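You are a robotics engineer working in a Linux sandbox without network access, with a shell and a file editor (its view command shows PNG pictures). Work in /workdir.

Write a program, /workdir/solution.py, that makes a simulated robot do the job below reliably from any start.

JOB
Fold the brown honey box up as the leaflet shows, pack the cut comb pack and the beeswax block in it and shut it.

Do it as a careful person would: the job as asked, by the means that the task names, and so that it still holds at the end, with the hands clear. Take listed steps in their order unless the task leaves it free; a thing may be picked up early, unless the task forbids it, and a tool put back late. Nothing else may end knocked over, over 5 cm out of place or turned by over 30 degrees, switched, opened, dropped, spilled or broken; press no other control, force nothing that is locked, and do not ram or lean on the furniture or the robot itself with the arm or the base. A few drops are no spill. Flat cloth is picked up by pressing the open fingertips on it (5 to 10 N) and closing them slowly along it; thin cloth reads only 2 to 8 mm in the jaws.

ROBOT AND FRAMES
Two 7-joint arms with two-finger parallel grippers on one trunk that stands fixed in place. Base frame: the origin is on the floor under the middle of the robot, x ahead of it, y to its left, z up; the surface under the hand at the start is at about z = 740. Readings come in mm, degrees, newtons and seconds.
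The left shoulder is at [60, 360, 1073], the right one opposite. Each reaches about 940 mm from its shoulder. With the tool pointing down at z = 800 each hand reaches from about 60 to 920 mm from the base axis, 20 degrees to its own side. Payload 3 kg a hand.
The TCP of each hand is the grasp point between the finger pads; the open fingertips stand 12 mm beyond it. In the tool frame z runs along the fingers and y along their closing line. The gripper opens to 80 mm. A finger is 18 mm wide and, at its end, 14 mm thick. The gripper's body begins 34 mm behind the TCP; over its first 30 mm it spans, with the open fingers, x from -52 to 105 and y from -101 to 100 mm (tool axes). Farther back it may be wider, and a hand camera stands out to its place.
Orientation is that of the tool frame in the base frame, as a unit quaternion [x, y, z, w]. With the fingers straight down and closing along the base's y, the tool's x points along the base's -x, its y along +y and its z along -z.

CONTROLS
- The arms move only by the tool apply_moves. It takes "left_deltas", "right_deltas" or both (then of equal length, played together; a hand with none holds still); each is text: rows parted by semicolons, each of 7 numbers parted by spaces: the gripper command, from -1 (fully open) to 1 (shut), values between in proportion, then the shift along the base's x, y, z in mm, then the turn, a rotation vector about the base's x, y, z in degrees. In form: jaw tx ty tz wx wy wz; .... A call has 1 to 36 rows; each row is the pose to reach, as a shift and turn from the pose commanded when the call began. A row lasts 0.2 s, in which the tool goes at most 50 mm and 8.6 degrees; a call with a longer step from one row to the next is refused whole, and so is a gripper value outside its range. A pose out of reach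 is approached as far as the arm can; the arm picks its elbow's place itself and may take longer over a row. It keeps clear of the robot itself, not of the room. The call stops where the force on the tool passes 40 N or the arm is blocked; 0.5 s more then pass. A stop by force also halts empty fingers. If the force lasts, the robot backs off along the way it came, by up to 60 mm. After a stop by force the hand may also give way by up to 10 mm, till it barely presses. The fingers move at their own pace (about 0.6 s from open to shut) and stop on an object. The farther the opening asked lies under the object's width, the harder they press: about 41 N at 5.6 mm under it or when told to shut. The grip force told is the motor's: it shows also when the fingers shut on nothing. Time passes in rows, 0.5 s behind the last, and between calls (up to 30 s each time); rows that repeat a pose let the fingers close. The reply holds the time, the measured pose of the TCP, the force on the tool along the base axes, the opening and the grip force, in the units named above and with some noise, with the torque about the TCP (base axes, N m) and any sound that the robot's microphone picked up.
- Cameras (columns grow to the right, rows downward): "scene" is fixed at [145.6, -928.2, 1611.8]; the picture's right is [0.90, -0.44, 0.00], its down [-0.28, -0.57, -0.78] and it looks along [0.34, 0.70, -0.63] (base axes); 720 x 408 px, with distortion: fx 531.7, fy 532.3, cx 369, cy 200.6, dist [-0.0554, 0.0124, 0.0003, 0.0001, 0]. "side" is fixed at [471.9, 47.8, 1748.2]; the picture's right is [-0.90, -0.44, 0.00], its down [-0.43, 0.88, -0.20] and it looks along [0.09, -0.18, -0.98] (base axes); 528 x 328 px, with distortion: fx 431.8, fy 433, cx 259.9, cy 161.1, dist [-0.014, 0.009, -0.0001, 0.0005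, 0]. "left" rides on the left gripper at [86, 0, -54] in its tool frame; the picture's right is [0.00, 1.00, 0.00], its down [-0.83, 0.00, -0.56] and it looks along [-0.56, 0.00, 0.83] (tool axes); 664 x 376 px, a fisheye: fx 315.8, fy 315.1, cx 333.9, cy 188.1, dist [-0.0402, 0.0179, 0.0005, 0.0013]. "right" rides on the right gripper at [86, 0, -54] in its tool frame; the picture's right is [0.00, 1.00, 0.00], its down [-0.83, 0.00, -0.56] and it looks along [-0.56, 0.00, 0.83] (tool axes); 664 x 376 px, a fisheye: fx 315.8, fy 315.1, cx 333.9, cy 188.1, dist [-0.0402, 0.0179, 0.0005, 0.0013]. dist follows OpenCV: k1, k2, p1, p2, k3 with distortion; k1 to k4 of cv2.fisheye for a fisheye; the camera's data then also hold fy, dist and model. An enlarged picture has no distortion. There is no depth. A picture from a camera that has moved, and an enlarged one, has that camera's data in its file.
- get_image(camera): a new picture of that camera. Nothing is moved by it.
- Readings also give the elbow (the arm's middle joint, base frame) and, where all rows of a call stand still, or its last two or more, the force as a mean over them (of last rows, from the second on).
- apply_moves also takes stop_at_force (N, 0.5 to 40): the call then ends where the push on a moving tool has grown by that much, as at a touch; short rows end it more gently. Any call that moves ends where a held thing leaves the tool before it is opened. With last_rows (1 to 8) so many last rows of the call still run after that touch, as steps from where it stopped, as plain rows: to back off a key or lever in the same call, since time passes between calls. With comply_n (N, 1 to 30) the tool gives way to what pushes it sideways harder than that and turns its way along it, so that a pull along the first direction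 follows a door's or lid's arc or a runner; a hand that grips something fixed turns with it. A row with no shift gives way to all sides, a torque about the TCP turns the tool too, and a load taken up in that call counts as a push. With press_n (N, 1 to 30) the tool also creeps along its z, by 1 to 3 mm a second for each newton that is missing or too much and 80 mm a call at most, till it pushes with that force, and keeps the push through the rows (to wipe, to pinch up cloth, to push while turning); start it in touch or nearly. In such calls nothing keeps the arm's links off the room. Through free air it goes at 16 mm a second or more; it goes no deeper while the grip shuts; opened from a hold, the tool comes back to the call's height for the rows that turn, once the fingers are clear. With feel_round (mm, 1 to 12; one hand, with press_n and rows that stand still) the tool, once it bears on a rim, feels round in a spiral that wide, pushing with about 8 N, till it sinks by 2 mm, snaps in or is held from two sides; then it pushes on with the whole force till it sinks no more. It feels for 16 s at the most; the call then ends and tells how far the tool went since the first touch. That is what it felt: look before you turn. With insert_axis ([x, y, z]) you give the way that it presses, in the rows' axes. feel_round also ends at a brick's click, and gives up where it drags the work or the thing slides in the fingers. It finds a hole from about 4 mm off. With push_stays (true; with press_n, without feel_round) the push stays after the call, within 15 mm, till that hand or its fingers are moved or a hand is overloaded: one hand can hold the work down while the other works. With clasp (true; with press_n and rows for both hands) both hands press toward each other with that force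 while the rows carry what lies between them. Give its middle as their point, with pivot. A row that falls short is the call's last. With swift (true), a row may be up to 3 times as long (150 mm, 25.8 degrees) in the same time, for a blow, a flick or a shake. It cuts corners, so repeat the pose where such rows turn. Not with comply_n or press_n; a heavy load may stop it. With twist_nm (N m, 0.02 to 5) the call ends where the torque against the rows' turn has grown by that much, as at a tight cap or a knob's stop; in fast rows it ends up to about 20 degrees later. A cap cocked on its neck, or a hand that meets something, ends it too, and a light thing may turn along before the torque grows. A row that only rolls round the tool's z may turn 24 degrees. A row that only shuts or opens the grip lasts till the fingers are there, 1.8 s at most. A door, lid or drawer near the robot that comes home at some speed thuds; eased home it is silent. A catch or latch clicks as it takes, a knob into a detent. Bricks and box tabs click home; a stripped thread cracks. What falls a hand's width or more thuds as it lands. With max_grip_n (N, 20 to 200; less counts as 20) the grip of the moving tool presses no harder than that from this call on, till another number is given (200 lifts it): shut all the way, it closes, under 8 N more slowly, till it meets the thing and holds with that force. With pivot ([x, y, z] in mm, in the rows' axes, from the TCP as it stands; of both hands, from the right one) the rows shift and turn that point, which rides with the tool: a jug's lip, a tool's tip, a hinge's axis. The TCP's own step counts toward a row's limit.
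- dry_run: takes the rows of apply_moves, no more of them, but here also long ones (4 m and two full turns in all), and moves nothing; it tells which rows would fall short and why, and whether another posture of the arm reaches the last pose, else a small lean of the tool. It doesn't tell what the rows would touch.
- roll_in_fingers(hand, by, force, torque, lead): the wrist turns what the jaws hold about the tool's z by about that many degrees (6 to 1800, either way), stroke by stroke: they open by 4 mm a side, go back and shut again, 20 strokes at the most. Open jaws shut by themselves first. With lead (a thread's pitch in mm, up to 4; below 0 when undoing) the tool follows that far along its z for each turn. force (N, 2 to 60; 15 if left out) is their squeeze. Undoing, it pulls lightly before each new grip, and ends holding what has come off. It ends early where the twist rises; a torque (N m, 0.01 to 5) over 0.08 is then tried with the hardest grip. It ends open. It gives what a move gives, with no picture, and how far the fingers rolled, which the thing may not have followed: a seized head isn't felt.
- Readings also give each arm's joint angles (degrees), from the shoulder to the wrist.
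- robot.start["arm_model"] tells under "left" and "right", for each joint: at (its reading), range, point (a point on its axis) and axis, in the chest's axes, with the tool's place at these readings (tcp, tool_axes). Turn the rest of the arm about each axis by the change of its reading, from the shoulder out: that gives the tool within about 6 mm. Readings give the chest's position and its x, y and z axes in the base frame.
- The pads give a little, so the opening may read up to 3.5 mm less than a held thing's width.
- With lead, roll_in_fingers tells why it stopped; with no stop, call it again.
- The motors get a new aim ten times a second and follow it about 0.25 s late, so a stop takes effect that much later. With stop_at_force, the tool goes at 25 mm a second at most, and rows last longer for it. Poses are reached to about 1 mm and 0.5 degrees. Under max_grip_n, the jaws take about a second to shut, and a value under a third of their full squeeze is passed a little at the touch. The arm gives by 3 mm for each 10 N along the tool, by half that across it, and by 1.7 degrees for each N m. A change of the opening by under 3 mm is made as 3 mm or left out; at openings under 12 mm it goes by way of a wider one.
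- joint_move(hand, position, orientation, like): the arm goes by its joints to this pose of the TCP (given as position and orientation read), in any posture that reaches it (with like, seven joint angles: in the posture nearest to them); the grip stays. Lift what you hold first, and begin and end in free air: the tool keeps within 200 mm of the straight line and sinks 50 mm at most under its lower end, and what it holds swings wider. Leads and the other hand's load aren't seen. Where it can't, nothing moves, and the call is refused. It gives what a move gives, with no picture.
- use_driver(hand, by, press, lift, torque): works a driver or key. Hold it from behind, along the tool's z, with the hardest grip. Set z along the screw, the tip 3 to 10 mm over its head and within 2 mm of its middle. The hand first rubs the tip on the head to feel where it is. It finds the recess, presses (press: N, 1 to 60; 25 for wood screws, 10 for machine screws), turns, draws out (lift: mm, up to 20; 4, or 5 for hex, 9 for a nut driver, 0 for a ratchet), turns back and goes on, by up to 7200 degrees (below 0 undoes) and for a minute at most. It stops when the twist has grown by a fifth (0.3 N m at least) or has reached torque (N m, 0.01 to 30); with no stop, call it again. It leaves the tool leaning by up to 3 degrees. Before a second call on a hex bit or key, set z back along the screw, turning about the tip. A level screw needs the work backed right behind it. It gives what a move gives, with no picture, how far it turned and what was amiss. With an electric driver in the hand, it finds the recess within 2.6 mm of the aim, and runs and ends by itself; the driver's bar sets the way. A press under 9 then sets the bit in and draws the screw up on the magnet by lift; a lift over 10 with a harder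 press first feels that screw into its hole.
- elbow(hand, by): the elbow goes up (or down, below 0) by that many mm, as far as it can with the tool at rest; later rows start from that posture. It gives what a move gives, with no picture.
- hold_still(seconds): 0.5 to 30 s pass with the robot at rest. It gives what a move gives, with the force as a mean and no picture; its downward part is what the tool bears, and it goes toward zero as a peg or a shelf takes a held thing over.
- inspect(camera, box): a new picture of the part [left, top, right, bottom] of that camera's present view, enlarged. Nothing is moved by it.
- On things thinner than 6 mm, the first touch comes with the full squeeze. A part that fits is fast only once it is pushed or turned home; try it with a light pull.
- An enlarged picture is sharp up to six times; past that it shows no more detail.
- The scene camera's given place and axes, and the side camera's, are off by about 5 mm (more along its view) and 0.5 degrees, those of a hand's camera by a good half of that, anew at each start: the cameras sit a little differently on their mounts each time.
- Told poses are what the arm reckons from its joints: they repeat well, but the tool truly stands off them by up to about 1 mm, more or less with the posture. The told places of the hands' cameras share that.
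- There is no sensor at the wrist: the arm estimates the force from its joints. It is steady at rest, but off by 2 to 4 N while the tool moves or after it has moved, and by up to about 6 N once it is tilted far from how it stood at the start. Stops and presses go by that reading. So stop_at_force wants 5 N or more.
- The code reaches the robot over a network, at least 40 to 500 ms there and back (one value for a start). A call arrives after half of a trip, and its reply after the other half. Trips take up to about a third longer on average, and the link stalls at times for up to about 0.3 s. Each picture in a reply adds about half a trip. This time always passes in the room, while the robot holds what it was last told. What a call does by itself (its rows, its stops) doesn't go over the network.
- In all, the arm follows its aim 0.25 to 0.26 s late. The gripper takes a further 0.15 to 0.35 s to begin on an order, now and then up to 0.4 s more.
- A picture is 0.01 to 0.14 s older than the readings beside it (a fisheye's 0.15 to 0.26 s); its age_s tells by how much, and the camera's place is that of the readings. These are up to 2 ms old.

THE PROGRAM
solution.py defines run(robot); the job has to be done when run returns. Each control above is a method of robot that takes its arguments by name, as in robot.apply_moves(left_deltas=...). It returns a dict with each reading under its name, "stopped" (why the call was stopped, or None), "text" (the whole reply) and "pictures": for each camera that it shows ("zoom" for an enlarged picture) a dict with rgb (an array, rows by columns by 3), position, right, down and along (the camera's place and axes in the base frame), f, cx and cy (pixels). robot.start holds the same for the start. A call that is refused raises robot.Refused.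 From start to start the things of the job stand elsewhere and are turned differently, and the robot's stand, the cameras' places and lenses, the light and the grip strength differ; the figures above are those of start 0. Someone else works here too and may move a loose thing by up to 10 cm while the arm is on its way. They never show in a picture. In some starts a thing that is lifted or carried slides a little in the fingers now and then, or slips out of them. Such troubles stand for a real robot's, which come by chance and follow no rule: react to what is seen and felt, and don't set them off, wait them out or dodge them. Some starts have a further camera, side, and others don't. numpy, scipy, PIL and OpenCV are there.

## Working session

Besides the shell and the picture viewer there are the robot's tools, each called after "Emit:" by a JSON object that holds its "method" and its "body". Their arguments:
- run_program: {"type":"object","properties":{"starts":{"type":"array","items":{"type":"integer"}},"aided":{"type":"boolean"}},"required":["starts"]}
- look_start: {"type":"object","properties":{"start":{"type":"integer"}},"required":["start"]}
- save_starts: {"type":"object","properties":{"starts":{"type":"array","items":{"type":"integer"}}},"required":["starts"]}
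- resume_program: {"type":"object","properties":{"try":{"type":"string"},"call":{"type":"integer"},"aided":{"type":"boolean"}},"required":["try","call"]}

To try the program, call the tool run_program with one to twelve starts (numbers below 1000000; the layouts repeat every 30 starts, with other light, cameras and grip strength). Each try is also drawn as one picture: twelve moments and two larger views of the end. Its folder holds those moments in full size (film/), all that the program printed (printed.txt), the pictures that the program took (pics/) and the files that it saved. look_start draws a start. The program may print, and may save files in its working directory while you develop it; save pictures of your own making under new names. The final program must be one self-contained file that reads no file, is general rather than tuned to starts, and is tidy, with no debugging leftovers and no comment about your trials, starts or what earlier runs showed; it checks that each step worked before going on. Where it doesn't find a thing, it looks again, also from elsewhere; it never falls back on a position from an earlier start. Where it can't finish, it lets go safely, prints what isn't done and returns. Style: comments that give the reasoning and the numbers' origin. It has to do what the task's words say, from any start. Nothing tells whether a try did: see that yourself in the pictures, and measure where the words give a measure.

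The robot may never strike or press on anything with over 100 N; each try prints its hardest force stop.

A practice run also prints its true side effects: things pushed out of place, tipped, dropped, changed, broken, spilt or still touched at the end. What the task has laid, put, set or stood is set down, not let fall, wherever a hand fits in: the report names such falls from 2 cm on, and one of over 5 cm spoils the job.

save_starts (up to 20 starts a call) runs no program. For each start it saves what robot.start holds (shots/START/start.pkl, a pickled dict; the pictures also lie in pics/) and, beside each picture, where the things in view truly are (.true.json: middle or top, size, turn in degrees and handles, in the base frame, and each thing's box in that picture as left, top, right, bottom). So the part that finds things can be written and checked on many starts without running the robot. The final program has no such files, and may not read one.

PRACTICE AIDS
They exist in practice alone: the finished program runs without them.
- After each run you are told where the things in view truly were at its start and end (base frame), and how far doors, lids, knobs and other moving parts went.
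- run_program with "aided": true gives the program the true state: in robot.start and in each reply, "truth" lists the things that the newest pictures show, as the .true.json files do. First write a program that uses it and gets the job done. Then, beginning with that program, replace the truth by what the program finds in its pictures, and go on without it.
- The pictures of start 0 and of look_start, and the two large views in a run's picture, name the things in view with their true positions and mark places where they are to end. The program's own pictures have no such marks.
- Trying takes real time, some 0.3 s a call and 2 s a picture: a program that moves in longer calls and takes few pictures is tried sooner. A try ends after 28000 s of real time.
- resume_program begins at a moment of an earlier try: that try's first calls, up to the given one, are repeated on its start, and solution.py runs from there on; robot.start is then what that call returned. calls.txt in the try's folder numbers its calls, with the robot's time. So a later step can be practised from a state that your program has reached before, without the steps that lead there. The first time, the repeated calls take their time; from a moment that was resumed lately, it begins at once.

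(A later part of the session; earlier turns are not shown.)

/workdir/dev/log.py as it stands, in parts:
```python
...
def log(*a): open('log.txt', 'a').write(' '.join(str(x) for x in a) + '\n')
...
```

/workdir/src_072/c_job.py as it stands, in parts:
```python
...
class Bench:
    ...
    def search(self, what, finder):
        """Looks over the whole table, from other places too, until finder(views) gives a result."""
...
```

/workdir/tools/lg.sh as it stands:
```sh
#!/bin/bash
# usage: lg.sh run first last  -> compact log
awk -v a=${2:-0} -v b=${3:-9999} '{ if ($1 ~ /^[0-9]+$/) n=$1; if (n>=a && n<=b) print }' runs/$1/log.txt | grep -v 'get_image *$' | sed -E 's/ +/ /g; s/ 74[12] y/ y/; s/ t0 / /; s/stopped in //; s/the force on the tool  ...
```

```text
raising the back wall: left hand out of reach, approached as far as the arm can: row 25 (row 25: the arm would meet the other arm; short by 4.0 mm and 0.0 degrees)
The box is folded, packed and shut.

start 80: the program ran to its end; ended at 1388 s after 630 calls; force stops 1, the hardest at 40 N; side effects: none; picture: runs/073_start80/film.png
truly, at the start (base frame, mm): brown honey box middle [379.0, -36.0, 741.0], turned -113.0 degrees; cut comb pack middle [481.0, 194.0, 750.0], turned 172.0 degrees; brown honey box inside top [380.0, -37.0, 743.0], turned -113.0 degrees; beeswax block middle [341.0, -330.0, 748.0], turned -169.0 degrees; leaflet middle [798.0, -21.0, 873.0], turned -86.0 degrees; brown honey box left lid wing middle [564.0, -19.0, 741.0], turned to 0.0 degrees (shut 90.0, open 0.0); brown honey box left back ear middle [493.0, 22.0, 741.0], turned to 0.0 degrees (shut 90.0, open 0.0); brown honey box right lid wing middle [496.0, -181.0, 741.0], turned to 0.0 degrees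 (shut 90.0, open 0.0); brown honey box left side middle [417.0, 54.0, 741.0], turned to 0.0 degrees (shut 90.0, open 0.0); brown honey box lid flap middle [595.0, -127.0, 741.0], turned to 0.0 degrees (shut 90.0, open 0.0); brown honey box lid middle [528.0, -99.0, 741.0], turned to -0.0 degrees (shut 90.0, open 0.0); brown honey box right back ear middle [417.0, -159.0, 741.0], turned to 0.0 degrees (shut 90.0, open 0.0); brown honey box back wall middle [456.0, -69.0, 741.0], turned to -0.0 degrees (shut 90.0, open 0.0); brown honey box left front ear middle [338.0, 87.0, 741.0], turned to -0.0 degrees (shut 90.0, open 0.0); lid middle [870.0, -360.0, 832.0], turned -78.0 degrees; brown honey box right side middle [341.0, -127.0, 741.0], turned to 0.0 degrees (shut 90.0, open 0.0)
truly, at the end (base frame, mm): brown honey box middle [480.0, -64.0, 741.0], turned 4.0 degrees; cut comb pack middle [442.0, -61.0, 753.0], turned 94.0 degrees; brown honey box inside top [479.0, -62.0, 743.0], turned 4.0 degrees; beeswax block middle [500.0, -55.0, 751.0], turned -86.0 degrees; brown honey box wall top middle [483.0, -122.0, 785.0], turned to 85.4 degrees (shut 90.0, open 0.0); brown honey box left front ear middle [434.0, -125.0, 763.0], turned to 89.5 degrees (shut 90.0, open 0.0); brown honey box front wall middle [484.0, -126.0, 763.0], turned to 89.3 degrees (shut 90.0, open 0.0); brown honey box inner wall middle [483.0, -118.0, 764.0], turned to 93.6 degrees (shut 90.0, open 0.0); brown honey box lid flap middle [483.0, -114.0, 767.0], turned to 86.4 degrees (shut 90.0, open 0.0); brown honey box right front ear middle [533.0, -119.0, 763.0], turned to 89.5 degrees (shut 90.0, open 0.0); brown honey box left side middle [403.0, -69.0, 763.0], turned to 89.5 degrees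 (shut 90.0, open 0.0); brown honey box left lid wing middle [408.0, -64.0, 769.0], turned to 92.0 degrees (shut 90.0, open 0.0); brown honey box lid middle [479.0, -57.0, 784.0], turned to 93.1 degrees (shut 90.0, open 0.0)
truly, parts that move: brown honey box left lid wing turns from 90 (shut) to 0 (open) degrees: 0 at the start, 0 to 158.3 on the way, 92 at the end; brown honey box left back ear turns from 90 (shut) to 0 (open) degrees: 0 at the start, -30.4 to 147.6 on the way, 89.3 at the end; brown honey box right lid wing turns from 90 (shut) to 0 (open) degrees: 0 at the start, 0 to 160.2 on the way, 91.2 at the end; brown honey box left side turns from 90 (shut) to 0 (open) degrees: 0 at the start, 0 to 149.1 on the way, 89.5 at the end; brown honey box lid flap turns from 90 (shut) to 0 (open) degrees: 0 at the start, 0 to 128.4 on the way, 86.4 at the end; brown honey box lid turns from 90 (shut) to 0 (open) degrees: -0 at the start, -2.1 to 93.1 on the way, 93.1 at the end; brown honey box right back ear turns from 90 (shut) to 0 (open) degrees: 0 at the start, -27.8 to 151 on the way, 89.3 at the end; brown honey box back wall turns from 90 (shut) to 0 (open) degrees: -0 at the start, -0.3 to 90.6 on the way, 87.1 at the end
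lifting the left side: stopped in row 4 (right hand): the force on the tool passed its limit at 40 N (the readings are from after the stop); the commanded pose is now the measured one
raising the back wall: left hand out of reach, approached as far as the arm can: row 26 (row 26: the arm would meet the other arm; short by 6.0 mm and 0.0 degrees)
The box is folded, packed and shut.

start 81: the program ran to its end; ended at 1294 s after 590 calls; force stops 0; side effects: none; picture: runs/073_start81/film.png
truly, at the start (base frame, mm): brown honey box middle [472.0, 45.0, 741.0], turned 102.0 degrees; cut comb pack middle [326.0, 191.0, 750.0], turned 67.0 degrees; brown honey box inside top [470.0, 45.0, 743.0], turned 102.0 degrees; beeswax block middle [379.0, -202.0, 748.0], turned 102.0 degrees; brown honey box right front ear middle [535.0, 159.0, 741.0], turned to -0.0 degrees (shut 90.0, open 0.0); brown honey box left side middle [492.0, -51.0, 741.0], turned to 0.0 degrees (shut 90.0, open 0.0); brown honey box left back ear middle [411.0, -68.0, 741.0], turned to 0.0 degrees (shut 90.0, open 0.0); brown honey box left front ear middle [575.0, -33.0, 741.0], turned to -0.0 degrees (shut 90.0, open 0.0); leaflet middle [816.0, 102.0, 873.0], turned -87.0 degrees; brown honey box right side middle [452.0, 141.0, 741.0], turned to 0.0 degrees (shut 90.0, open 0.0); brown honey box inner wall middle [602.0, 72.0, 741.0], turned to 0.0 degrees (shut 90.0, open 0.0); brown honey box wall top middle [577.0, 67.0, 741.0], turned to -0.0 degrees (shut 90.0, open 0.0); brown honey box left lid wing middle [329.0, -74.0, 741.0], turned to 0.0 degrees (shut 90.0, open 0.0); brown honey box front wall middle [553.0, 62.0, 741.0], turned to -0.0 degrees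 (shut 90.0, open 0.0); brown honey box back wall middle [390.0, 28.0, 741.0], turned to -0.0 degrees (shut 90.0, open 0.0); brown honey box right back ear middle [371.0, 124.0, 741.0], turned to 0.0 degrees (shut 90.0, open 0.0)
truly, at the end (base frame, mm): brown honey box middle [453.0, -61.0, 741.0], turned 0.0 degrees; cut comb pack middle [416.0, -57.0, 753.0], turned 90.0 degrees; brown honey box inside top [453.0, -60.0, 743.0], turned 0.0 degrees; beeswax block middle [474.0, -56.0, 751.0], turned 90.0 degrees; brown honey box wall top middle [453.0, -120.0, 785.0], turned to 86.9 degrees (shut 90.0, open 0.0); brown honey box front wall middle [453.0, -123.0, 763.0], turned to 89.3 degrees (shut 90.0, open 0.0); brown honey box left front ear middle [403.0, -120.0, 763.0], turned to 89.5 degrees (shut 90.0, open 0.0); brown honey box inner wall middle [453.0, -116.0, 764.0], turned to 92.2 degrees (shut 90.0, open 0.0); brown honey box lid flap middle [453.0, -112.0, 766.0], turned to 85.9 degrees (shut 90.0, open 0.0); brown honey box right front ear middle [503.0, -120.0, 763.0], turned to 89.5 degrees (shut 90.0, open 0.0); brown honey box lid middle [453.0, -54.0, 784.0], turned to 93.6 degrees (shut 90.0, open 0.0); brown honey box left side middle [377.0, -61.0, 763.0], turned to 89.5 degrees (shut 90.0, open 0.0); brown honey box left lid wing middle [382.0, -57.0, 768.0], turned to 93.0 degrees (shut 90.0, open 0.0)
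truly, parts that move: brown honey box right front ear turns from 90 (shut) to 0 (open) degrees: -0 at the start, -26.1 to 141.5 on the way, 89.5 at the end; brown honey box left side turns from 90 (shut) to 0 (open) degrees: 0 at the start, 0 to 148.8 on the way, 89.5 at the end; brown honey box left back ear turns from 90 (shut) to 0 (open) degrees: 0 at the start, -28.9 to 154.9 on the way, 89.3 at the end; brown honey box left front ear turns from 90 (shut) to 0 (open) degrees: -0 at the start, -28.3 to 147.2 on the way, 89.5 at the end; brown honey box right side turns from 90 (shut) to 0 (open) degrees: 0 at the start, 0 to 147.7 on the way, 89.7 at the end; brown honey box inner wall turns from 90 (shut) to 0 (open) degrees: 0 at the start, -0.2 to 114 on the way, 92.2 at the end; brown honey box wall top turns from 90 (shut) to 0 (open) degrees: -0 at the start, -0.5 to 88.2 on the way, 86.9 at the end; brown honey box left lid wing turns from 90 (shut) to 0 (open) degrees: 0 at the start, 0 to 160.3 on the way, 93 at the end
locking the front wall: right hand out of reach, approached as far as the arm can: row 1 (row 1: the arm would meet the other arm; short by 7.0 mm and 1.0 degrees)
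raising the back wall: left hand out of reach, approached as far as the arm can: row 26 (row 26: the arm would meet the other arm; short by 5.0 mm and 0.0 degrees)
The box is folded, packed and shut.

start 82: the program ran to its end; ended at 1254 s after 530 calls; force stops 1, the hardest at 40 N; side effects: none; picture: runs/073_start82/film.png
truly, at the start (base frame, mm): brown honey box middle [468.0, 86.0, 741.0], turned -79.0 degrees; cut comb pack middle [522.0, 446.0, 750.0], turned 14.0 degrees; brown honey box inside top [470.0, 86.0, 743.0], turned -79.0 degrees; beeswax block middle [469.0, -136.0, 748.0], turned -147.0 degrees; brown honey box right back ear middle [569.0, 6.0, 741.0], turned to 0.0 degrees (shut 90.0, open 0.0); brown honey box left side middle [449.0, 182.0, 741.0], turned to 0.0 degrees (shut 90.0, open 0.0); brown honey box right side middle [488.0, -11.0, 741.0], turned to 0.0 degrees (shut 90.0, open 0.0); brown honey box right lid wing middle [646.0, 32.0, 741.0], turned to 0.0 degrees (shut 90.0, open 0.0); brown honey box left back ear middle [530.0, 198.0, 741.0], turned to 0.0 degrees (shut 90.0, open 0.0); brown honey box left front ear middle [366.0, 165.0, 741.0], turned to -0.0 degrees (shut 90.0, open 0.0); brown honey box left lid wing middle [612.0, 204.0, 741.0], turned to 0.0 degrees (shut 90.0, open 0.0); brown honey box right front ear middle [404.0, -27.0, 741.0], turned to -0.0 degrees (shut 90.0, open 0.0); brown honey box back wall middle [550.0, 102.0, 741.0], turned to -0.0 degrees (shut 90.0, open 0.0); brown honey box lid middle [627.0, 117.0, 741.0], turned to -0.0 degrees (shut 90.0, open 0.0); brown honey box front wall middle [387.0, 69.0, 741.0], turned to -0.0 degrees (shut 90.0, open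 0.0); brown honey box lid flap middle [699.0, 132.0, 741.0], turned to 0.0 degrees (shut 90.0, open 0.0)
truly, at the end (base frame, mm): brown honey box middle [496.0, -51.0, 741.0], turned 8.0 degrees; cut comb pack middle [423.0, -401.0, 750.0], turned 89.0 degrees; brown honey box inside top [496.0, -49.0, 743.0], turned 8.0 degrees; beeswax block middle [553.0, -401.0, 748.0], turned -90.0 degrees; brown honey box lid flap middle [463.0, 179.0, 771.0], turned to 1.2 degrees (shut 90.0, open 0.0); brown honey box left front ear middle [456.0, -116.0, 763.0], turned to 89.5 degrees (shut 90.0, open 0.0); brown honey box wall top middle [505.0, -108.0, 785.0], turned to 86.2 degrees (shut 90.0, open 0.0); brown honey box front wall middle [505.0, -112.0, 763.0], turned to 89.3 degrees (shut 90.0, open 0.0); brown honey box lid middle [473.0, 108.0, 758.0], turned to -0.0 degrees (shut 90.0, open 0.0); brown honey box inner wall middle [504.0, -105.0, 764.0], turned to 92.8 degrees (shut 90.0, open 0.0); brown honey box left lid wing middle [386.0, 98.0, 759.0], turned to 0.3 degrees (shut 90.0, open 0.0); brown honey box right lid wing middle [560.0, 123.0, 759.0], turned to 0.4 degrees (shut 90.0, open 0.0); brown honey box right front ear middle [554.0, -101.0, 763.0], turned to 89.5 degrees (shut 90.0, open 0.0); brown honey box left side middle [420.0, -62.0, 763.0], turned to 89.2 degrees (shut 90.0, open 0.0)
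truly, parts that move: brown honey box right back ear turns from 90 (shut) to 0 (open) degrees: 0 at the start, -26.5 to 150.2 on the way, 88.2 at the end; brown honey box left side turns from 90 (shut) to 0 (open) degrees: 0 at the start, 0 to 148.8 on the way, 89.2 at the end; brown honey box right side turns from 90 (shut) to 0 (open) degrees: 0 at the start, 0 to 147.7 on the way, 90.1 at the end; brown honey box right lid wing turns from 90 (shut) to 0 (open) degrees: 0 at the start, 0 to 1.2 on the way, 0.4 at the end; brown honey box left back ear turns from 90 (shut) to 0 (open) degrees: 0 at the start, -29 to 157.2 on the way, 91.8 at the end; brown honey box left front ear turns from 90 (shut) to 0 (open) degrees: -0 at the start, -28.4 to 151.3 on the way, 89.5 at the end; brown honey box left lid wing turns from 90 (shut) to 0 (open) degrees: 0 at the start, 0 to 0.3 on the way, 0.3 at the end; brown honey box right front ear turns from 90 (shut) to 0 (open) degrees: -0 at the start, -26.1 to 142.3 on the way, 89.5 at the end
setting the comb pack aside: stopped in row 3 (right hand): the force on the tool changed by as much as was asked; the commanded pose now lies on the row's line, as far along as the tool got
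folding the right wing: stopped in row 1 (left hand): the force on the tool passed its limit at 40 N (the readings are from after the stop); the commanded pose is now the measured one
Stopped: no success with folding the right wing. Not done: fold the wings and the flap, pack the goods, shut the lid.

start 83: the program ran to its end; ended at 1342 s after 610 calls; force stops 1, the hardest at 40 N; side effects: none; picture: runs/073_start83/film.png
truly, at the start (base frame, mm): brown honey box middle [406.0, 117.0, 741.0], turned -151.0 degrees; cut comb pack middle [460.0, 320.0, 750.0], turned -146.0 degrees; brown honey box inside top [407.0, 116.0, 743.0], turned -151.0 degrees; beeswax block middle [314.0, -88.0, 748.0], turned 129.0 degrees; brown honey box lid flap middle [521.0, -88.0, 741.0], turned to 0.0 degrees (shut 90.0, open 0.0); brown honey box lid middle [485.0, -24.0, 741.0], turned to -0.0 degrees (shut 90.0, open 0.0); brown honey box right lid wing middle [409.0, -69.0, 741.0], turned to 0.0 degrees (shut 90.0, open 0.0); brown honey box left front ear middle [450.0, 239.0, 741.0], turned to -0.0 degrees (shut 90.0, open 0.0); brown honey box back wall middle [447.0, 44.0, 741.0], turned to -0.0 degrees (shut 90.0, open 0.0); brown honey box left lid wing middle [563.0, 17.0, 741.0], turned to 0.0 degrees (shut 90.0, open 0.0); brown honey box right back ear middle [361.0, -3.0, 741.0], turned to 0.0 degrees (shut 90.0, open 0.0); brown honey box left side middle [492.0, 165.0, 741.0], turned to 0.0 degrees (shut 90.0, open 0.0); brown honey box left back ear middle [532.0, 93.0, 741.0], turned to 0.0 degrees (shut 90.0, open 0.0); brown honey box inner wall middle [341.0, 233.0, 741.0], turned to 0.0 degrees (shut 90.0, open 0.0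); brown honey box wall top middle [353.0, 212.0, 741.0], turned to -0.0 degrees (shut 90.0, open 0.0); brown honey box front wall middle [366.0, 190.0, 741.0], turned to -0.0 degrees (shut 90.0, open 0.0)
truly, at the end (base frame, mm): brown honey box middle [474.0, -62.0, 741.0], turned -1.0 degrees; cut comb pack middle [436.0, -59.0, 753.0], turned -91.0 degrees; brown honey box inside top [474.0, -61.0, 743.0], turned -1.0 degrees; beeswax block middle [495.0, -57.0, 751.0], turned 89.0 degrees; brown honey box wall top middle [474.0, -121.0, 785.0], turned to 84.9 degrees (shut 90.0, open 0.0); brown honey box left front ear middle [424.0, -120.0, 763.0], turned to 89.5 degrees (shut 90.0, open 0.0); brown honey box front wall middle [473.0, -124.0, 763.0], turned to 89.3 degrees (shut 90.0, open 0.0); brown honey box inner wall middle [474.0, -117.0, 764.0], turned to 94.2 degrees (shut 90.0, open 0.0); brown honey box lid flap middle [474.0, -112.0, 766.0], turned to 86.1 degrees (shut 90.0, open 0.0); brown honey box right front ear middle [523.0, -121.0, 763.0], turned to 89.5 degrees (shut 90.0, open 0.0); brown honey box lid middle [474.0, -55.0, 784.0], turned to 93.3 degrees (shut 90.0, open 0.0); brown honey box left side middle [397.0, -61.0, 763.0], turned to 89.5 degrees (shut 90.0, open 0.0); brown honey box left lid wing middle [404.0, -57.0, 768.0], turned to 94.9 degrees (shut 90.0, open 0.0)
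truly, parts that move: brown honey box lid flap turns from 90 (shut) to 0 (open) degrees: 0 at the start, 0 to 129.6 on the way, 86.1 at the end; brown honey box lid turns from 90 (shut) to 0 (open) degrees: -0 at the start, -2.1 to 93.3 on the way, 93.3 at the end; brown honey box right lid wing turns from 90 (shut) to 0 (open) degrees: 0 at the start, 0 to 157.7 on the way, 88.1 at the end; brown honey box left front ear turns from 90 (shut) to 0 (open) degrees: -0 at the start, -28 to 150.5 on the way, 89.5 at the end; brown honey box back wall turns from 90 (shut) to 0 (open) degrees: -0 at the start, -0.3 to 90.6 on the way, 87.1 at the end; brown honey box left lid wing turns from 90 (shut) to 0 (open) degrees: 0 at the start, 0 to 163.3 on the way, 94.9 at the end; brown honey box right back ear turns from 90 (shut) to 0 (open) degrees: 0 at the start, -27.4 to 152.6 on the way, 89.6 at the end; brown honey box left side turns from 90 (shut) to 0 (open) degrees: 0 at the start, 0 to 148.6 on the way, 89.5 at the end
lifting the right side: stopped in row 22 (right hand): the force on the tool passed its limit at 40 N (the readings are from after the stop); the commanded pose is now the measured one
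The box is folded, packed and shut.
```

```bash
cd /workdir; n=$(grep -n "put_in" runs/073_start74/log.txt | head -1 | awk '{print $2}'); tools/lg.sh 073_start74 560 640 210 | grep -v "view:\|rest:\|overview" | sed -E 's/ (fw|wt|iw|rs|ls|rfe|lfe|rbe|lbe|rlw|llw|lf)=[0-9-]+\/[0-9?-]+//g' | tail -52
```

```text
571 1405.0 put_in:1374 box 474 -59 y1.0 R(14.7 4.5 60.7)(-44.8 4.0 60.3) g59.5 f0.1 F(-2 1 -2) 
 SEE 474.3 -58.6 y1.5 err(0.3 0.4 0.5) bw=44/44 ag 0.97 0.97 True
 FIND comb pack (array([459., -56.]), 90) err [0. 0.] -0.6
 FIND wax block None
574 1409.9 push_comb:1397 box 474 -59 y1.0 R(37.7 3.6 60.1)(37.7 3.6 60.1) g0.0 f19.6 F(-2 -0 0) 
575 1411.9 push_comb:1398 box 474 -59 y1.0 R(38.3 3.8 11.9)(38.3 3.8 11.9) g0.0 f19.2 F(-2 0 0) 
576 1415.1 push_comb:1399 box 474 -59 y1.0 R(4.5 4.3 12.6)(4.5 4.3 12.6) g0.0 f19.7 F(-1 0 1) 
577 1417.3 push_comb:1400 box 474 -59 y1.0 R(12.5 4.1 100.3)(12.5 4.1 100.3) g0.0 f19.3 F(-2 -0 -2) 
 SEE 474.1 -58.2 y1.5 err(0.1 0.8 0.5) bw=44/44 ag 0.96 0.96 True
 FIND comb pack (array([438.4, -56.4]), 94) err [1.4 0.6] 2.0
 FIND wax block None
 FIND wax block (array([ 535. , -402.2]), 90) err [ 0. -0.2] 0.0
582 1425.0 grasp:692 box 474 -59 y1.0 R(95.1 -344.3 25.1)(15.1 -343.2 25.1) g80.0 f0.0 F(-2 2 1) 
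583 1427.4 grasp:693 box 474 -59 y1.0 R(95.1 -344.2 9.4)(15.1 -343.1 9.4) g80.0 f0.2 F(-2 0 2) 
584 1429.4 grasp:694 box 474 -59 y1.0 R(78.8 -344.0 9.4)(31.3 -343.3 9.4) g47.5 f19.7 F(-2 0 2) 
585 1432.0 carry:706 box 474 -59 y1.0 R(46.5 -149.0 21.1)(-1.0 -149.4 20.9) g47.5 f19.8 F(-3 -1 -1) 
586 1433.5 carry:706 box 474 -59 y1.0 R(39.3 -79.3 61.3)(5.3 -79.5 61.1) g34.0 f0.0 F(-2 -0 -1) STOP row 5 (right hand): the held thing left the tool; the commanded pose is now the
587 1437.5 draw_out:635 box 474 -59 y1.0 R(51.1 -79.1 131.3)(-8.1 -79.4 131.1) g59.2 f0.0 F(-2 1 -1) 
588 1438.7 draw_out:637 box 474 -59 y1.0 R(51.7 -78.9 211.1)(-7.5 -79.2 210.9) g59.2 f0.0 F(-1 2 -0) 
 SEE 474.3 -57.9 y1.4 err(0.3 1.1 0.4) bw=44/44 ag 0.97 0.98 True
 FIND comb pack (array([438.4, -57. ]), 94) err [1.4 0. ] 2.0
 FIND wax block None
 FIND wax block (array([ 500. , -173.8]), 92) err [ 1. -0.8] 1.0
 FIND wax block (array([ 500. , -170.4]), 91) err [1. 2.6] 0.0
599 1458.7 grasp:692 box 474 -59 y1.0 R(64.6 -111.7 25.4)(-15.4 -111.7 25.4) g80.0 f0.0 F(-3 -1 -1) 
600 1461.1 grasp:693 box 474 -59 y1.0 R(64.5 -112.0 9.0)(-15.5 -112.0 9.0) g80.0 f0.1 F(-1 0 1) 
601 1463.1 grasp:694 box 474 -59 y1.0 R(48.2 -112.1 9.2)(0.7 -112.1 9.2) g47.5 f18.1 F(-1 0 1) 
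602 1465.8 carry:706 box 456 33 y18.0 R(-11.0 -247.9 21.5)(-56.5 -234.4 21.5) g47.5 f19.2 F(-1 2 -0) 
603 1468.3 carry:706 box 456 33 y18.0 R(33.8 -100.7 60.9)(-11.8 -87.2 60.9) g47.5 f18.0 F(-2 1 -2) l=0 
604 1470.3 carry:706 box 456 35 y18.0 R(34.4 -102.9 33.5)(-11.4 -89.3 33.5) g47.8 f19.0 F(-2 -0 10) fw=91 bw=43 
605 1471.9 put_in:1372 box 456 35 y18.0 R(34.8 -102.4 32.0)(-11.0 -88.9 31.8) g47.8 f19.0 F(-5 1 19) 
606 1474.4 put_in:1373 box 455 36 y18.0 R(37.3 -104.3 32.0)(-12.4 -89.5 31.8) g51.8 f0.1 F(-2 2 0) fw=89 
607 1476.4 put_in:1374 box 455 36 y18.0 R(35.8 -104.7 60.4)(-13.8 -89.9 60.2) g51.8 f0.0 F(-0 2 -1) 
 SEE 455.7 36.8 y18.2 err(0.9 0.5 0.2) bw=44/43 ag 0.03 0.05 0.81 0.82 True
 FIND comb pack (array([422., 25.]), 109) err [1. 1.] -0.2
 FIND wax block (array([497.8, -45. ]), 90) err [0.8 6. ] -2.0
 FIND wax block (array([497.6, -37. ]), 91) err [ 0.6 14. ] -0.6
615 1492.6 draw_out:635 box 455 37 y18.0 R(56.0 -92.9 115.1)(-20.5 -70.2 115.5) g79.8 f0.1 F(-1 2 -1) 
616 1493.8 draw_out:637 box 455 37 y18.0 R(55.9 -93.5 194.7)(-20.6 -70.8 195.1) g79.8 f0.1 F(-1 2 -2) 
 SEE 455.6 36.7 y18.1 err(0.5 -0.5 0.1) bw=42/42 ag 0.96 0.95 True
 FIND comb pack (array([422.4, 24. ]), 111) err [0.4 1. ] 2.0
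 FIND wax block (array([498.2, -51.2]), 55) err [2.2 0.8] -38.8
 FIND wax block (array([497. , -41.2]), 90) err [ 1. 10.8] -4.0
 FIND wax block (array([496.6, -33.8]), 92) err [ 0.6 18.2] -3.2
626 1513.1 grasp:692 box 453 43 y18.0 R(55.4 -98.8 25.8)(-21.3 -76.7 25.8) g79.8 f0.0 F(-3 -1 3) wt=87 
627 1515.3 grasp:693 box 453 46 y18.0 R(54.9 -101.0 15.0)(-21.7 -78.7 14.8) g79.8 f0.1 F(-2 1 2) bw=41 STOP row 7 (right hand): the force on the tool changed by as much as was asked; the 
628 1519.3 draw_out:635 box 453 46 y18.0 R(54.2 -101.3 84.3)(-22.5 -79.0 84.1) g79.8 f0.2 F(-2 1 -2) 
629 1520.4 draw_out:637 box 453 46 y18.0 R(54.2 -101.1 164.7)(-22.4 -78.8 164.3) g79.8 f0.1 F(-1 1 -1) 
 SEE 453.0 46.0 y17.7 err(-0.0 -0.0 -0.3) bw=41/41 ag 0.89 0.89 True
 FIND comb pack (array([420., 32.]), 110) err [0. 1.] 1.8
 FIND wax block (array([497.2, -56.4]), 100) err [ 0.2 -3.4] -0.8
 FIND wax block (array([498. , -53.2]), 99) err [ 1. -0.2] -1.6
```

```bash
cd /workdir && n=$(grep " act:13[23]" runs/073_start82/log.txt | awk '{print $1}' | tr '\n' ' '); echo $n; tools/lg.sh 073_start82 375 470 190 | grep -v "view:\|rest:\|overview" | sed -E 's/ (fw|wt|iw|rs|ls|rfe|lfe|rbe|lbe)=[0-9-]+\/[0-9?-]+//g' | head -64
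```

```text
401 405 406 407
376 903.9 push_lid:1275 box 493 -41 y0.4 L(-1.9 298.3 155.9)(-1.9 298.3 155.9) g0.0 f27.7 F(-0 0 1) 
377 907.3 hold_side:1221 box 493 -41 y0.0 R(91.2 -18.5 57.7)(60.9 -18.8 57.7) g30.3 f0.1 F(-0 1 3) 
378 909.3 hold_side:1222 box 493 -41 y0.0 R(91.7 -18.6 25.0)(61.4 -18.9 25.0) g30.3 f0.0 F(-1 2 1) 
379 912.5 hold_side:1223 box 493 -41 y1.0 R(77.4 -20.1 25.2)(74.7 -20.1 25.2) g2.7 f22.6 F(-1 2 1) rs=90 
380 917.5 push_lid:1285 box 494 -44 759 y0.4 t17 R(77.1 -25.2 36.3)(74.4 -25.2 36.3) g2.7 f21.7 F(1 2 1) 
381 919.5 push_lid:1286 box 494 -44 759 y0.4 t17 L(-2.1 298.9 24.3)(-2.1 298.9 24.3) g0.0 f27.9 F(-1 -1 1) 
382 921.5 push_lid:1287 box 494 -44 759 y0.4 t17 L(-2.4 243.9 24.3)(-2.4 243.9 24.3) g0.0 f28.1 F(-2 -2 2) rlw=0 
383 926.5 push_lid:1289 box 493 -42 y1.0 R(77.1 -19.0 25.0)(74.4 -19.0 25.0) g2.7 f22.0 F(1 -0 2) bw=9 l=8 lf=1 
384 928.1 push_lid:1291 box 493 -42 y1.0 R(77.3 -18.9 24.9)(74.6 -18.9 24.9) g2.7 f22.6 F(-3 -1 12) 
385 936.2 push_lid:1292 box 494 -42 y1.0 L(-0.2 141.8 145.7)(-0.2 141.8 145.7) g0.0 f28.3 F(-3 -1 1) RF12 bw=55 l=13 lf=3 
386 941.8 push_lid:1292 box 494 -42 y1.0 L(-1.4 36.3 158.5)(-1.4 36.3 158.5) g0.0 f27.7 F(-2 -1 2) RF12 rbe=90 bw=91 l=14 lf=2 
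387 944.6 act:1317 box 494 -42 y1.0 RF11 hold_still 
388 952.8 act:1318 box 495 -41 y1.0 L(-0.8 241.7 25.3)(-0.8 241.7 25.3) g0.0 f28.1 F(-2 -1 1) RF10 rbe=88 bw=45 l=1 
389 954.6 act:1318 box 495 -41 y1.0 L(-0.4 296.9 24.8)(-0.4 296.9 24.8) g0.0 f27.6 F(-2 1 0) RF11 ls=89 
390 956.2 act:1319 box 495 -41 y1.0 L(-0.6 300.2 156.6)(-0.6 300.2 156.6) g0.0 f28.0 F(-1 1 0) RF10 
391 958.0 let_go:1229 box 495 -41 y1.0 R(94.9 -20.0 24.9)(55.3 -19.8 24.7) g39.6 f0.1 F(0 1 1) 
392 959.8 let_go:1230 box 495 -41 y1.0 R(93.4 -19.6 84.6)(53.8 -19.4 84.6) g39.6 f0.0 F(1 2 1) 
 SEE 493.8 -40.9 y0.9 err(-1.2 0.1 -0.1) bw=45/45 ag 0.87 0.87 True
401 984.0 act:1335 box 495 -41 y1.0 L(-20.6 101.4 211.4)(19.3 101.5 211.4) g39.9 f0.0 F(-1 -0 -1) 
402 987.2 hold_front:1207 box 495 -41 y1.0 R(18.3 -53.1 56.8)(-21.3 -53.1 56.9) g39.6 f0.0 F(2 2 1) 
403 989.6 hold_front:1208 box 495 -41 y1.0 R(18.7 -52.5 51.7)(-21.2 -52.5 51.7) g39.9 f0.1 F(-4 1 14) fw=90 
404 991.9 hold_front:1209 box 495 -41 y1.0 RF14 hold_still 
405 994.1 act:1337 box 495 -41 y1.0 L(-20.7 101.1 72.0)(19.2 101.1 72.0) g39.9 f0.1 F(-0 1 -1) RF14 
406 999.3 act:1338 box 495 -41 y1.0 L(-21.1 140.7 10.4)(18.8 140.5 10.4) g39.9 f0.3 F(-2 1 0) RF14 bw=6 l=-2 lf=1 
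407 1001.9 act:1339 box 495 -41 y0.7 L(-21.8 140.9 2.7)(18.1 140.9 2.7) g39.9 f0.0 F(-3 3 7) RF13 bw=0 l=0 fw=89 
408 1010.7 act:1340 box 495 -41 y0.7 LF7 RF14 hold_still 
409 1014.7 act:1341 box 495 -41 y1.0 L(-20.6 132.7 119.0)(19.3 132.7 119.0) g39.9 f0.1 F(-2 1 -2) RF13 bw=6 
410 1015.7 let_go:1229 box 495 -41 y1.0 R(19.4 -52.6 51.8)(-20.5 -52.6 51.8) g39.9 f0.1 F(-2 1 14) 
411 1017.5 let_go:1230 box 495 -41 y1.0 R(18.5 -52.9 111.4)(-21.1 -52.8 111.5) g39.6 f0.2 F(2 2 1) bw=7 
 SEE 494.2 -41.2 y0.9 err(-0.8 -0.2 -0.1) bw=8/7 ag 0.95 0.94 True
 SEE 495.0 -40.6 y0.6 err(0.0 0.4 -0.4) bw=8/7 ag 1.00 1.00 True
422 1044.3 bite:820 box 495 -41 744 y1.0 t2 L(58.8 172.9 11.0)(113.6 172.5 6.9) g54.9 f0.0 F(-1 -1 0) bw=6 l=-1 
423 1046.3 bite:821 box 495 -41 747 y1.0 t5 L(58.9 172.5 5.4)(113.6 172.2 0.9) g54.9 f0.1 F(-1 0 1) 
424 1048.3 bite:823 box 495 -42 747 y2.0 t5 L(53.0 172.7 5.1)(108.0 171.3 0.8) g55.2 f1.2 F(1 -0 2) bw=7 
425 1050.5 bite:825 box 495 -42 749 y2.0 t7 L(53.2 172.8 2.2)(108.7 171.3 0.4) g55.5 f2.2 F(-7 4 20) rlw=1 l=0 
426 1051.5 bite:827 box 495 -42 749 y2.0 t7 L(53.2 172.8 2.1)(108.7 171.3 0.3) g55.5 f1.9 F(-8 4 23) 
427 1053.0 bite:829 box 495 -42 749 y2.0 t7 L(53.9 172.7 2.3)(108.1 171.3 0.3) g54.3 f9.8 F(-7 4 23) rlw=0 
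428 1057.3 stroke:850 box 496 -42 749 y2.0 t7 L(53.5 172.3 5.7)(94.2 171.3 20.9) g43.5 f0.1 F(-1 0 17) 
429 1058.7 stroke:851 box 496 -42 749 y2.0 t7 LF17 hold_still 
430 1060.7 stroke:856 box 496 -42 745 y2.0 t3 L(53.1 173.1 16.8)(96.5 172.0 33.5) g46.5 f0.0 F(-0 -1 -2) 
431 1062.3 stroke:857 box 496 -43 y2.0 L(36.6 174.4 110.7)(116.7 172.3 110.5) g80.1 f0.1 F(-1 0 -2) bw=8 
 SEE 495.5 -42.1 y1.6 err(-0.4 0.9 -0.4) bw=9/8 ag 1.01 1.00 True
434 1067.4 bite:820 box 496 -42 745 y2.0 t4 L(59.2 172.3 10.6)(114.0 171.8 6.4) g54.9 f0.0 F(-2 -0 1) 
435 1069.4 bite:821 box 496 -42 748 y2.0 t6 L(58.5 172.5 4.8)(113.2 172.1 0.7) g54.9 f0.1 F(-2 0 3) 
436 1071.5 bite:823 box 496 -43 748 y2.0 t6 L(50.8 173.1 4.7)(105.8 172.7 0.8) g55.2 f1.6 F(1 1 5) 
437 1073.7 bite:825 box 495 -43 750 y2.0 t8 L(50.5 172.8 2.5)(106.0 172.4 0.5) g55.5 f1.6 F(-7 5 22) rlw=1 
438 1074.7 bite:827 box 495 -43 750 y2.0 t8 L(50.5 172.8 2.5)(106.0 172.5 0.5) g55.5 f2.1 F(-8 5 25) 
439 1076.2 bite:829 box 495 -43 750 y2.0 t8 L(51.7 172.7 2.5)(105.7 172.4 0.5) g54.0 f8.6 F(-6 5 24) rlw=0 
440 1080.6 stroke:850 box 496 -43 750 y2.0 t8 L(51.1 172.3 6.2)(94.1 171.9 22.4) g45.9 f0.1 F(1 1 16) 
441 1081.9 stroke:851 box 496 -43 750 y2.0 t8 LF16 hold_still 
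442 1083.9 stroke:856 box 495 -43 746 y3.0 t4 L(54.4 171.7 16.8)(97.8 170.6 33.5) g46.5 f0.1 F(-1 0 -2) 
443 1085.5 stroke:857 box 495 -44 y3.0 L(39.3 173.8 111.8)(118.8 171.6 111.6) g79.5 f0.1 F(-1 1 0) bw=9 
 SEE 495.8 -43.0 y2.6 err(0.9 0.9 -0.4) bw=9/9 ag 1.00 1.00 True
446 1090.7 bite:820 box 495 -43 746 y3.0 t5 L(59.8 172.1 11.5)(114.3 171.6 7.2) g54.6 f0.0 F(-2 -1 -1) bw=8 
447 1092.7 bite:821 box 495 -43 749 y3.0 t7 L(60.1 172.4 4.9)(114.5 171.9 0.8) g54.6 f0.1 F(-0 0 1) l=-1 
448 1094.7 bite:823 box 495 -44 749 y3.0 t7 L(52.1 173.5 5.0)(106.8 173.1 0.9) g54.9 f0.8 F(3 1 1) 
449 1096.9 bite:825 box 495 -44 751 y3.0 t9 L(51.3 173.3 1.9)(106.2 172.9 0.1) g54.9 f1.1 F(-3 4 20) rlw=1 l=0 
450 1098.1 bite:827 box 495 -44 751 y3.0 t9 L(51.3 173.3 1.8)(106.2 172.9 -0.0) g54.9 f1.0 F(-5 5 24) 
451 1099.6 bite:829 box 495 -44 751 y3.0 t9 L(51.5 173.2 1.9)(106.0 172.8 0.1) g54.6 f8.8 F(-5 5 25) 
452 1103.4 stroke:850 box 496 -44 751 y3.0 t9 L(51.2 172.9 5.7)(95.4 172.5 22.1) g47.1 f0.1 F(-2 4 17) 
453 1104.7 stroke:851 box 496 -44 751 y3.0 t9 LF18 hold_still 
454 1106.7 stroke:856 box 495 -44 746 y3.0 t5 L(53.0 172.9 16.3)(94.4 172.5 32.4) g44.4 f0.0 F(-0 1 -1) 
455 1108.3 stroke:857 box 496 -45 y3.0 L(35.2 175.0 110.4)(115.3 174.2 110.4) g80.1 f0.1 F(-2 -1 -0) bw=9 
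 SEE 495.6 -44.1 y3.4 err(-0.3 0.9 0.4) bw=9/9 ag 0.97 0.97 True
```

```bash
cd /workdir && cat > tools/bitestat.py <<'EOF'
import sys,re,glob
for run in sys.argv[1:]:
  for d in sorted(glob.glob(f'runs/{run}_start*')):
    L=open(d+'/log.txt').read().split('\n'); out=[]
    cur={}
    for i,l in enumerate(L):
        if ' SEE ' not in l:
            for k,v in re.findall(r' (\w+)=(-?\d+)(?= |$)',l): cur[k]=int(v)
        if ' bite:' in l and ' L(' in l and i+1<len(L) and ' bite:' not in L[i+1]:
            m=re.search(r't(\d+) L\((\S+) (\S+) (\S+)\)\((\S+) (\S+) (\S+)\) g(\S+) f(\S+) F\((\S+) (\S+) (\S+)\)',l)
            if not m: continue
            t,x1,y1,z1,x2,y2,z2,g,f,Fx,Fy,Fz=map(float,m.groups())
            k='lf' if abs(x1-x2)<10 else 'rlw' if x1>0 else 'llw'
            if 'STOP' in l: out.append(k[0]+k[1]+':STOP'); continue
            nxt=L[i+1]; r=re.search(r' '+k+r'=(-?\d+)',nxt)
            a=cur.get(k,0)
            if a>8: continue
            ok = r and int(r[1])>20
            n=sum(1 for j in range(i-3,i+1) if L[j].split()[2]==l.split()[2])
            out.append('%s:%s%.1f/%d'%(k[:2],'' if ok else 'X',f,n))
    print(d[5:],' '.join(out))
EOF
python3 tools/bitestat.py 073 061 057
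```

```text
073_start72 rl:12.8/1 ll:12.0/1 lf:12.2/1
073_start73 rl:10.3/1 ll:9.6/1 lf:10.0/1
073_start74 rl:X8.1/1 rl:X10.6/2 ll:12.4/2 lf:14.9/2
073_start75 rl:X8.5/1 rl:X12.0/3 ll:8.6/1 lf:8.6/1
073_start76 rl:9.0/1 ll:9.1/1 lf:8.4/1
073_start77 rl:X8.9/1 rl:X8.7/1 rl:X8.1/1 rl:9.5/1 ll:9.2/1 lf:9.3/1
073_start78 rl:X8.6/1 rl:X8.9/1 rl:X9.3/1 rl:X11.8/1 rl:8.7/1 ll:10.1/1 lf:11.2/1
073_start79 rl:X9.7/1 ll:9.4/1 lf:9.0/1
073_start80 rl:X11.1/1 rl:X11.4/1 rl:9.9/1 ll:12.8/1 lf:12.2/1
073_start81 rl:10.7/1 ll:11.4/1 lf:11.9/1
073_start82 rl:X9.8/1 rl:X8.6/1 rl:X8.8/1 rl:STOP rl:X10.4/1 rl:X9.2/1 rl:X9.7/1 rl:X9.4/1 rl:X9.2/1
073_start83 rl:X9.0/1 rl:11.3/1 ll:15.4/1 lf:10.7/1
061_start31 rl:X9.3/1 rl:9.6/1 ll:11.4/1 lf:11.3/1
061_start32 rl:X9.7/1 rl:8.1/1 ll:9.4/1 lf:9.6/1
061_start33 rl:12.6/2 ll:10.5/2 lf:12.9/2
061_start43 rl:X11.7/2 ll:13.7/2 lf:10.8/2
061_start51 rl:X12.3/2 ll:15.1/2 lf:12.7/2
061_start52 rl:10.0/1 ll:9.4/1 lf:8.5/1
061_start53 rl:X9.0/1 rl:9.9/1 ll:10.4/1 lf:10.7/1
061_start55 rl:10.7/2 ll:15.8/2 lf:14.0/2
061_start56 
061_start57 rl:14.0/2 ll:8.8/1 lf:15.4/2
061_start58 rl:X12.7/2 ll:10.7/1 lf:15.2/2
061_start59 
057_start30 rl:X9.1/1 rl:X10.5/1 rl:10.8/1 ll:12.0/1 lf:11.6/1
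057_start35 rl:X9.2/1 rl:11.1/2 ll:13.5/2 lf:13.2/2
057_start37 rl:X9.6/2 rl:X11.5/2 ll:9.8/1 lf:12.3/2
057_start39 rl:X8.4/1 rl:12.6/1 ll:12.3/1 lf:12.5/1
057_start41 rl:X8.1/1 rl:X9.5/1 rl:12.7/2 ll:8.5/1 lf:8.5/1
057_start42 rl:12.0/2 ll:13.6/2 lf:13.7/2
057_start44 rl:X9.1/1 rl:10.4/1 ll:11.1/1 lf:11.1/1
057_start45 rl:X9.4/1 rl:X11.1/1 rl:9.2/1 ll:12.2/1 lf:12.1/1
057_start47 rl:12.3/2 ll:14.3/2 lf:14.0/2
057_start48 rl:X8.2/1 rl:11.4/2 ll:14.5/2 lf:11.1/2
057_start49 rl:8.9/1 ll:11.3/1 lf:10.6/1
057_start50 rl:X10.5/2 rl:11.2/2 ll:15.3/2 lf:13.9/2
```

```bash
cd /workdir && tools/lg.sh 073_start82 456 530 170 | grep "bite:82[79]\|SEE\|STOP" | sed -E 's/ (fw|wt|iw|rs|ls|rfe|lfe|rbe|lbe)=[0-9-]+\/[0-9?-]+//g'; grep -h "meet the other" runs/073_start*/log.txt | sed -E 's/ +/ /g' | cut -c1-260
```

```text
 SEE 495.6 -44.1 y3.4 err(-0.3 0.9 0.4) bw=9/9 ag 0.97 0.97 True
462 1120.8 bite:827 box 495 -45 751 y4.0 t9 L(51.8 173.2 2.4)(107.2 172.5 0.4) g55.5 f2.1 F(-5 5 24) 
463 1122.0 bite:829 box 494 -45 751 y5.0 t9 L(57.6 171.9 2.7)(109.5 170.4 0.7) g51.9 f1.0 F(-1 -1 3) STOP row 1 (left hand):  at 40 N 
 SEE 494.3 -45.3 y4.7 err(0.4 0.7 -0.3) bw=9/9 ag 0.95 0.95 True
473 1143.4 bite:827 box 494 -47 751 y5.0 t9 L(50.2 173.0 2.2)(106.3 172.7 0.2) g56.1 f1.8 F(-7 6 23) 
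474 1144.8 bite:829 box 494 -47 751 y5.0 t9 L(50.8 173.0 2.1)(105.7 172.5 0.3) g54.9 f10.4 F(-6 3 22) 
 SEE 493.9 -46.8 y5.3 err(-0.0 0.2 0.3) bw=10/9 ag 0.97 0.97 True
485 1166.0 bite:827 box 494 -47 751 y6.0 t9 L(51.1 171.3 2.4)(106.9 170.6 0.5) g55.8 f0.8 F(-7 5 24) 
486 1167.9 bite:829 box 494 -47 751 y6.0 t9 L(51.7 171.2 2.4)(106.6 170.4 0.4) g54.9 f9.2 F(-7 5 24) 
 SEE 494.3 -47.4 y6.1 err(0.3 0.5 0.1) bw=10/10 ag 0.95 0.95 True
497 1188.9 bite:827 box 494 -48 751 y7.0 t9 L(52.3 171.5 2.3)(108.1 170.7 0.4) g55.8 f2.8 F(-6 4 24) 
498 1190.4 bite:829 box 494 -48 751 y7.0 t9 L(53.0 171.3 2.3)(107.6 170.7 0.3) g54.6 f9.7 F(-5 4 24) 
 SEE 494.9 -48.3 y6.9 err(-0.1 0.7 -0.1) bw=10/10 ag 1.00 1.00 True
509 1212.1 bite:827 box 494 -49 752 y8.0 t10 L(53.1 171.5 2.1)(108.8 170.5 0.1) g55.8 f2.4 F(-5 4 23) 
510 1213.6 bite:829 box 495 -49 752 y8.0 t9 L(52.8 171.6 2.1)(107.1 170.5 0.2) g54.3 f9.4 F(-6 4 25) 
 SEE 495.6 -49.3 y7.7 err(-0.3 0.8 -0.3) bw=10/10 ag 1.00 1.00 True
521 1235.1 bite:827 box 495 -50 752 y8.0 t9 L(51.5 172.4 2.4)(106.7 172.0 0.4) g55.2 f1.7 F(-5 6 26) 
522 1236.7 bite:829 box 495 -50 752 y8.0 t9 L(51.5 172.4 2.3)(106.4 172.0 0.5) g54.9 f9.2 F(-4 6 26) 
 SEE 496.4 -49.8 y8.2 err(0.5 1.1 0.2) bw=10/10 ag 0.97 0.97 True
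298 767.7 raise_front:1072 box 451 -41 741 y-1.4 t0 LF19 R(0.8 -34.3 52.0)(0.8 -34.3 52.0) g0.0 f32.0 F(-2 -12 21) [ 24 33 19 132 36 5 -87] [ 45 20 -8 139 81 23 -127] right hand out of reach, approached as far as the arm can: row 1 (row 1: the arm would meet t
330 790.6 raise_front:1072 box 467 -41 741 y-1.1 t0 LF21 R(-0.3 -35.3 56.4)(-0.3 -35.3 56.4) g0.0 f28.4 F(2 -1 4) lfe=96 iw=31 wt=46 fw=91 rfe=96 [ 24 34 18 130 34 7 -87] [ 94 39 -60 136 92 48 -125] right hand out of reach, approached as far as the arm can: ro
434 1045.4 push_lid:1292 box 469 -39 741 y2.0 t0 L(-1.2 39.2 158.4)(-1.2 39.2 158.4) g0.0 f27.9 F(2 2 2) RF10 lf=2 bw=91 rbe=90 [ 22 11 12 137 92 36 -136] [ 19 33 13 124 32 17 -93] left hand out of reach, approached as far as the arm can: row 26 (row 26: the a
395 946.2 push_lid:1292 box 495 -42 741 y1.0 t0 L(-1.0 37.0 157.9)(-1.0 37.0 157.9) g0.0 f24.6 F(3 1 2) RF8 l=14 bw=91 lf=2 [ 19 14 14 132 88 36 -134] [ 18 35 12 120 29 20 -91] left hand out of reach, approached as far as the arm can: row 26 (row 26: the arm w
311 744.0 raise_front:1072 box 463 -35 741 y-1.1 t0 LF21 R(-0.5 -34.1 57.0)(-0.5 -34.1 57.0) g0.0 f25.1 F(1 -0 2) lfe=91 fw=89 wt=42 rfe=91 [ 22 34 20 132 33 6 -86] [ 100 44 -64 136 94 52 -124] right hand out of reach, approached as far as the arm can: row 3 (
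408 912.5 push_lid:1292 box 474 -51 741 y1.0 t0 L(-0.0 39.9 158.9)(-0.0 39.9 158.9) g0.0 f30.1 F(-1 2 -1) RF9 rbe=90 l=12 bw=91 lf=2 [ 22 13 13 135 90 36 -135] [ 17 33 13 125 33 17 -94] left hand out of reach, approached as far as the arm can: row 26 (row 26: 
370 822.4 push_lid:1292 box 468 -43 741 y7.0 t0 L(-0.0 43.9 158.9)(-0.0 43.9 158.9) g0.0 f24.4 F(-1 2 2) RF9 rbe=90 lf=2 l=11 bw=91 [ 30 10 6 138 99 34 -137] [ 18 34 13 123 31 19 -97] left hand out of reach, approached as far as the arm can: row 25 (row 25: th
382 854.0 push_lid:1292 box 475 -47 741 y3.0 t0 L(-1.3 40.2 158.0)(-1.3 40.2 158.0) g0.0 f34.0 F(-1 2 -0) RF11 lf=2 rbe=90 bw=91 [ 24 12 11 136 94 35 -136] [ 17 34 14 124 30 18 -94] left hand out of reach, approached as far as the arm can: row 26 (row 26: the 
265 577.2 raise_front:1072 box 447 -41 741 y-1.4 t0 LF18 R(1.1 -35.1 52.2)(1.1 -35.1 52.2) g0.0 f32.6 F(-3 -14 21) [ 24 33 20 133 36 5 -87] [ 35 20 2 140 78 19 -127] right hand out of reach, approached as far as the arm can: row 1 (row 1: the arm would meet th
369 809.3 push_lid:1292 box 451 -40 741 y0.0 t0 L(-0.9 38.3 158.6)(-0.9 38.3 158.6) g0.0 f32.5 F(-2 4 1) RF10 bw=91 rbe=90 lf=2 [ 22 10 13 139 92 37 -137] [ 18 32 14 128 35 14 -94] left hand out of reach, approached as far as the arm can: row 26 (row 26: the a
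```

```bash
cd /workdir && cat > tools/bitestat2.py <<'EOF'
import sys,re,glob
import numpy as np
rows={}
P=re.compile(r't(\d+) L\((\S+) (\S+) (\S+)\)\((\S+) (\S+) (\S+)\) g(\S+) f(\S+) F\((\S+) (\S+) (\S+)\)')
for run in sys.argv[1:]:
  for d in sorted(glob.glob(f'runs/{run}_start*')):
    L=open(d+'/log.txt').read().split('\n'); cur={}
    for i,l in enumerate(L):
        if ' SEE ' not in l:
            for k,v in re.findall(r' (\w+)=(-?\d+)(?= |$)',l): cur[k]=int(v)
        if ' bite:' in l and ' L(' in l and ' bite:' not in L[i+1] and 'STOP' not in l:
            j=i
            while ' bite:' in L[j-1]: j-=1
            if i-j<5: continue
            V=[np.array(list(map(float,P.search(x).groups()))) for x in L[j:i+2]]
            v=V[-2]
            k='lf' if abs(v[1]-v[4])<10 else 'rlw' if v[1]>0 else 'llw'
            if cur.get(k,0)>8: continue
            r=re.search(r' '+k+r'=(-?\d+)',L[i+1]); ok=bool(r and int(r[1])>20)
            def io(v):
                if k=='rlw': return v[1],v[3],v[4],v[6],v[9]
                if k=='llw': return -v[4],v[6],-v[1],v[3],-v[9]
                return v[2],v[3],v[5],v[6],v[10]
            a,b,c,e=io(V[1]),io(V[2]),io(V[4]),io(v)
            rows.setdefault((run,k,ok),[]).append([a[3],b[3],b[4],V[2][8],V[2][7]-V[1][7],c[1],c[3],c[4],V[4][11],V[4][8],V[4][7]-V[2][7],v[7]-V[4][7],v[8],e[4],e[3],V[-1][7]])
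print('                    zo1  zo2  Fo2   f2  dg2 | zi4  zo4  Fo4  Fz4   f4  dg4 | dg5   f5  Fo5  zo5 | gend')
for key in sorted(rows):
    print('%-4s%-4s%-6s%2d'%(*key,len(rows[key])),' '.join('%4.1f'%x for x in np.mean(rows[key],0)))
EOF
python3 tools/bitestat2.py 073 061 057
```

```text
                    zo1  zo2  Fo2   f2  dg2 | zi4  zo4  Fo4  Fz4   f4  dg4 | dg5   f5  Fo5  zo5 | gend
057 lf  True  12  1.0  0.9  4.1  1.5  0.6  2.4  0.4  5.1 24.5  0.4 -0.5 -0.3 12.0  4.7  0.5 48.4
057 llw True  12  0.9  1.0  3.9  1.3  0.4  2.5  0.5  6.8 25.6  0.4 -0.4 -0.4 12.4  6.3  0.5 49.3
057 rlw False 13  0.9  0.9  2.7  0.8  0.5  2.2  0.3 -5.0 23.5  1.2  0.1 -1.1  9.6 -3.3  0.3 45.8
057 rlw True  11  1.1  1.0  3.0  1.2  0.7  2.3  0.4 -4.0 22.8  1.5  0.1 -1.3 11.1 -2.9  0.5 48.2
061 lf  True  10  1.1  1.0  4.3  1.7  0.7  2.5  0.5  4.8 24.3  0.3 -0.5 -0.4 12.1  4.3  0.5 48.5
061 llw True  10  1.1  1.0  5.6  1.9  0.7  2.6  0.6  7.4 25.6  0.8 -0.5 -0.4 11.5  7.5  0.6 49.6
061 rlw False  6  1.1  1.2  3.3  1.5  0.7  2.5  0.6 -3.8 23.2  1.3 -0.0 -1.3 10.8 -3.0  0.6 45.3
061 rlw True   7  1.1  1.1  2.7  1.3  0.8  2.6  0.6 -4.9 23.3  1.3 -0.1 -1.0 10.7 -3.7  0.6 48.7
073 lf  True  11  1.2  1.1  3.7  1.2  0.4  2.6  0.6  5.8 25.5  0.3 -0.3 -0.3 10.8  5.4  0.6 48.3
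073 llw True  11  1.2  1.1  4.3  1.5  0.5  2.5  0.5  7.6 25.9  0.2 -0.4 -0.3 10.9  7.0  0.5 49.2
073 rlw False 23  1.1  1.0  2.8  1.2  0.5  2.4  0.5 -4.1 24.0  1.4  0.1 -1.1  9.6 -3.5  0.5 46.1
073 rlw True   8  1.1  1.0  3.1  1.1  0.3  2.5  0.5 -3.6 23.5  1.4  0.1 -0.8 10.3 -3.2  0.5 48.1
```

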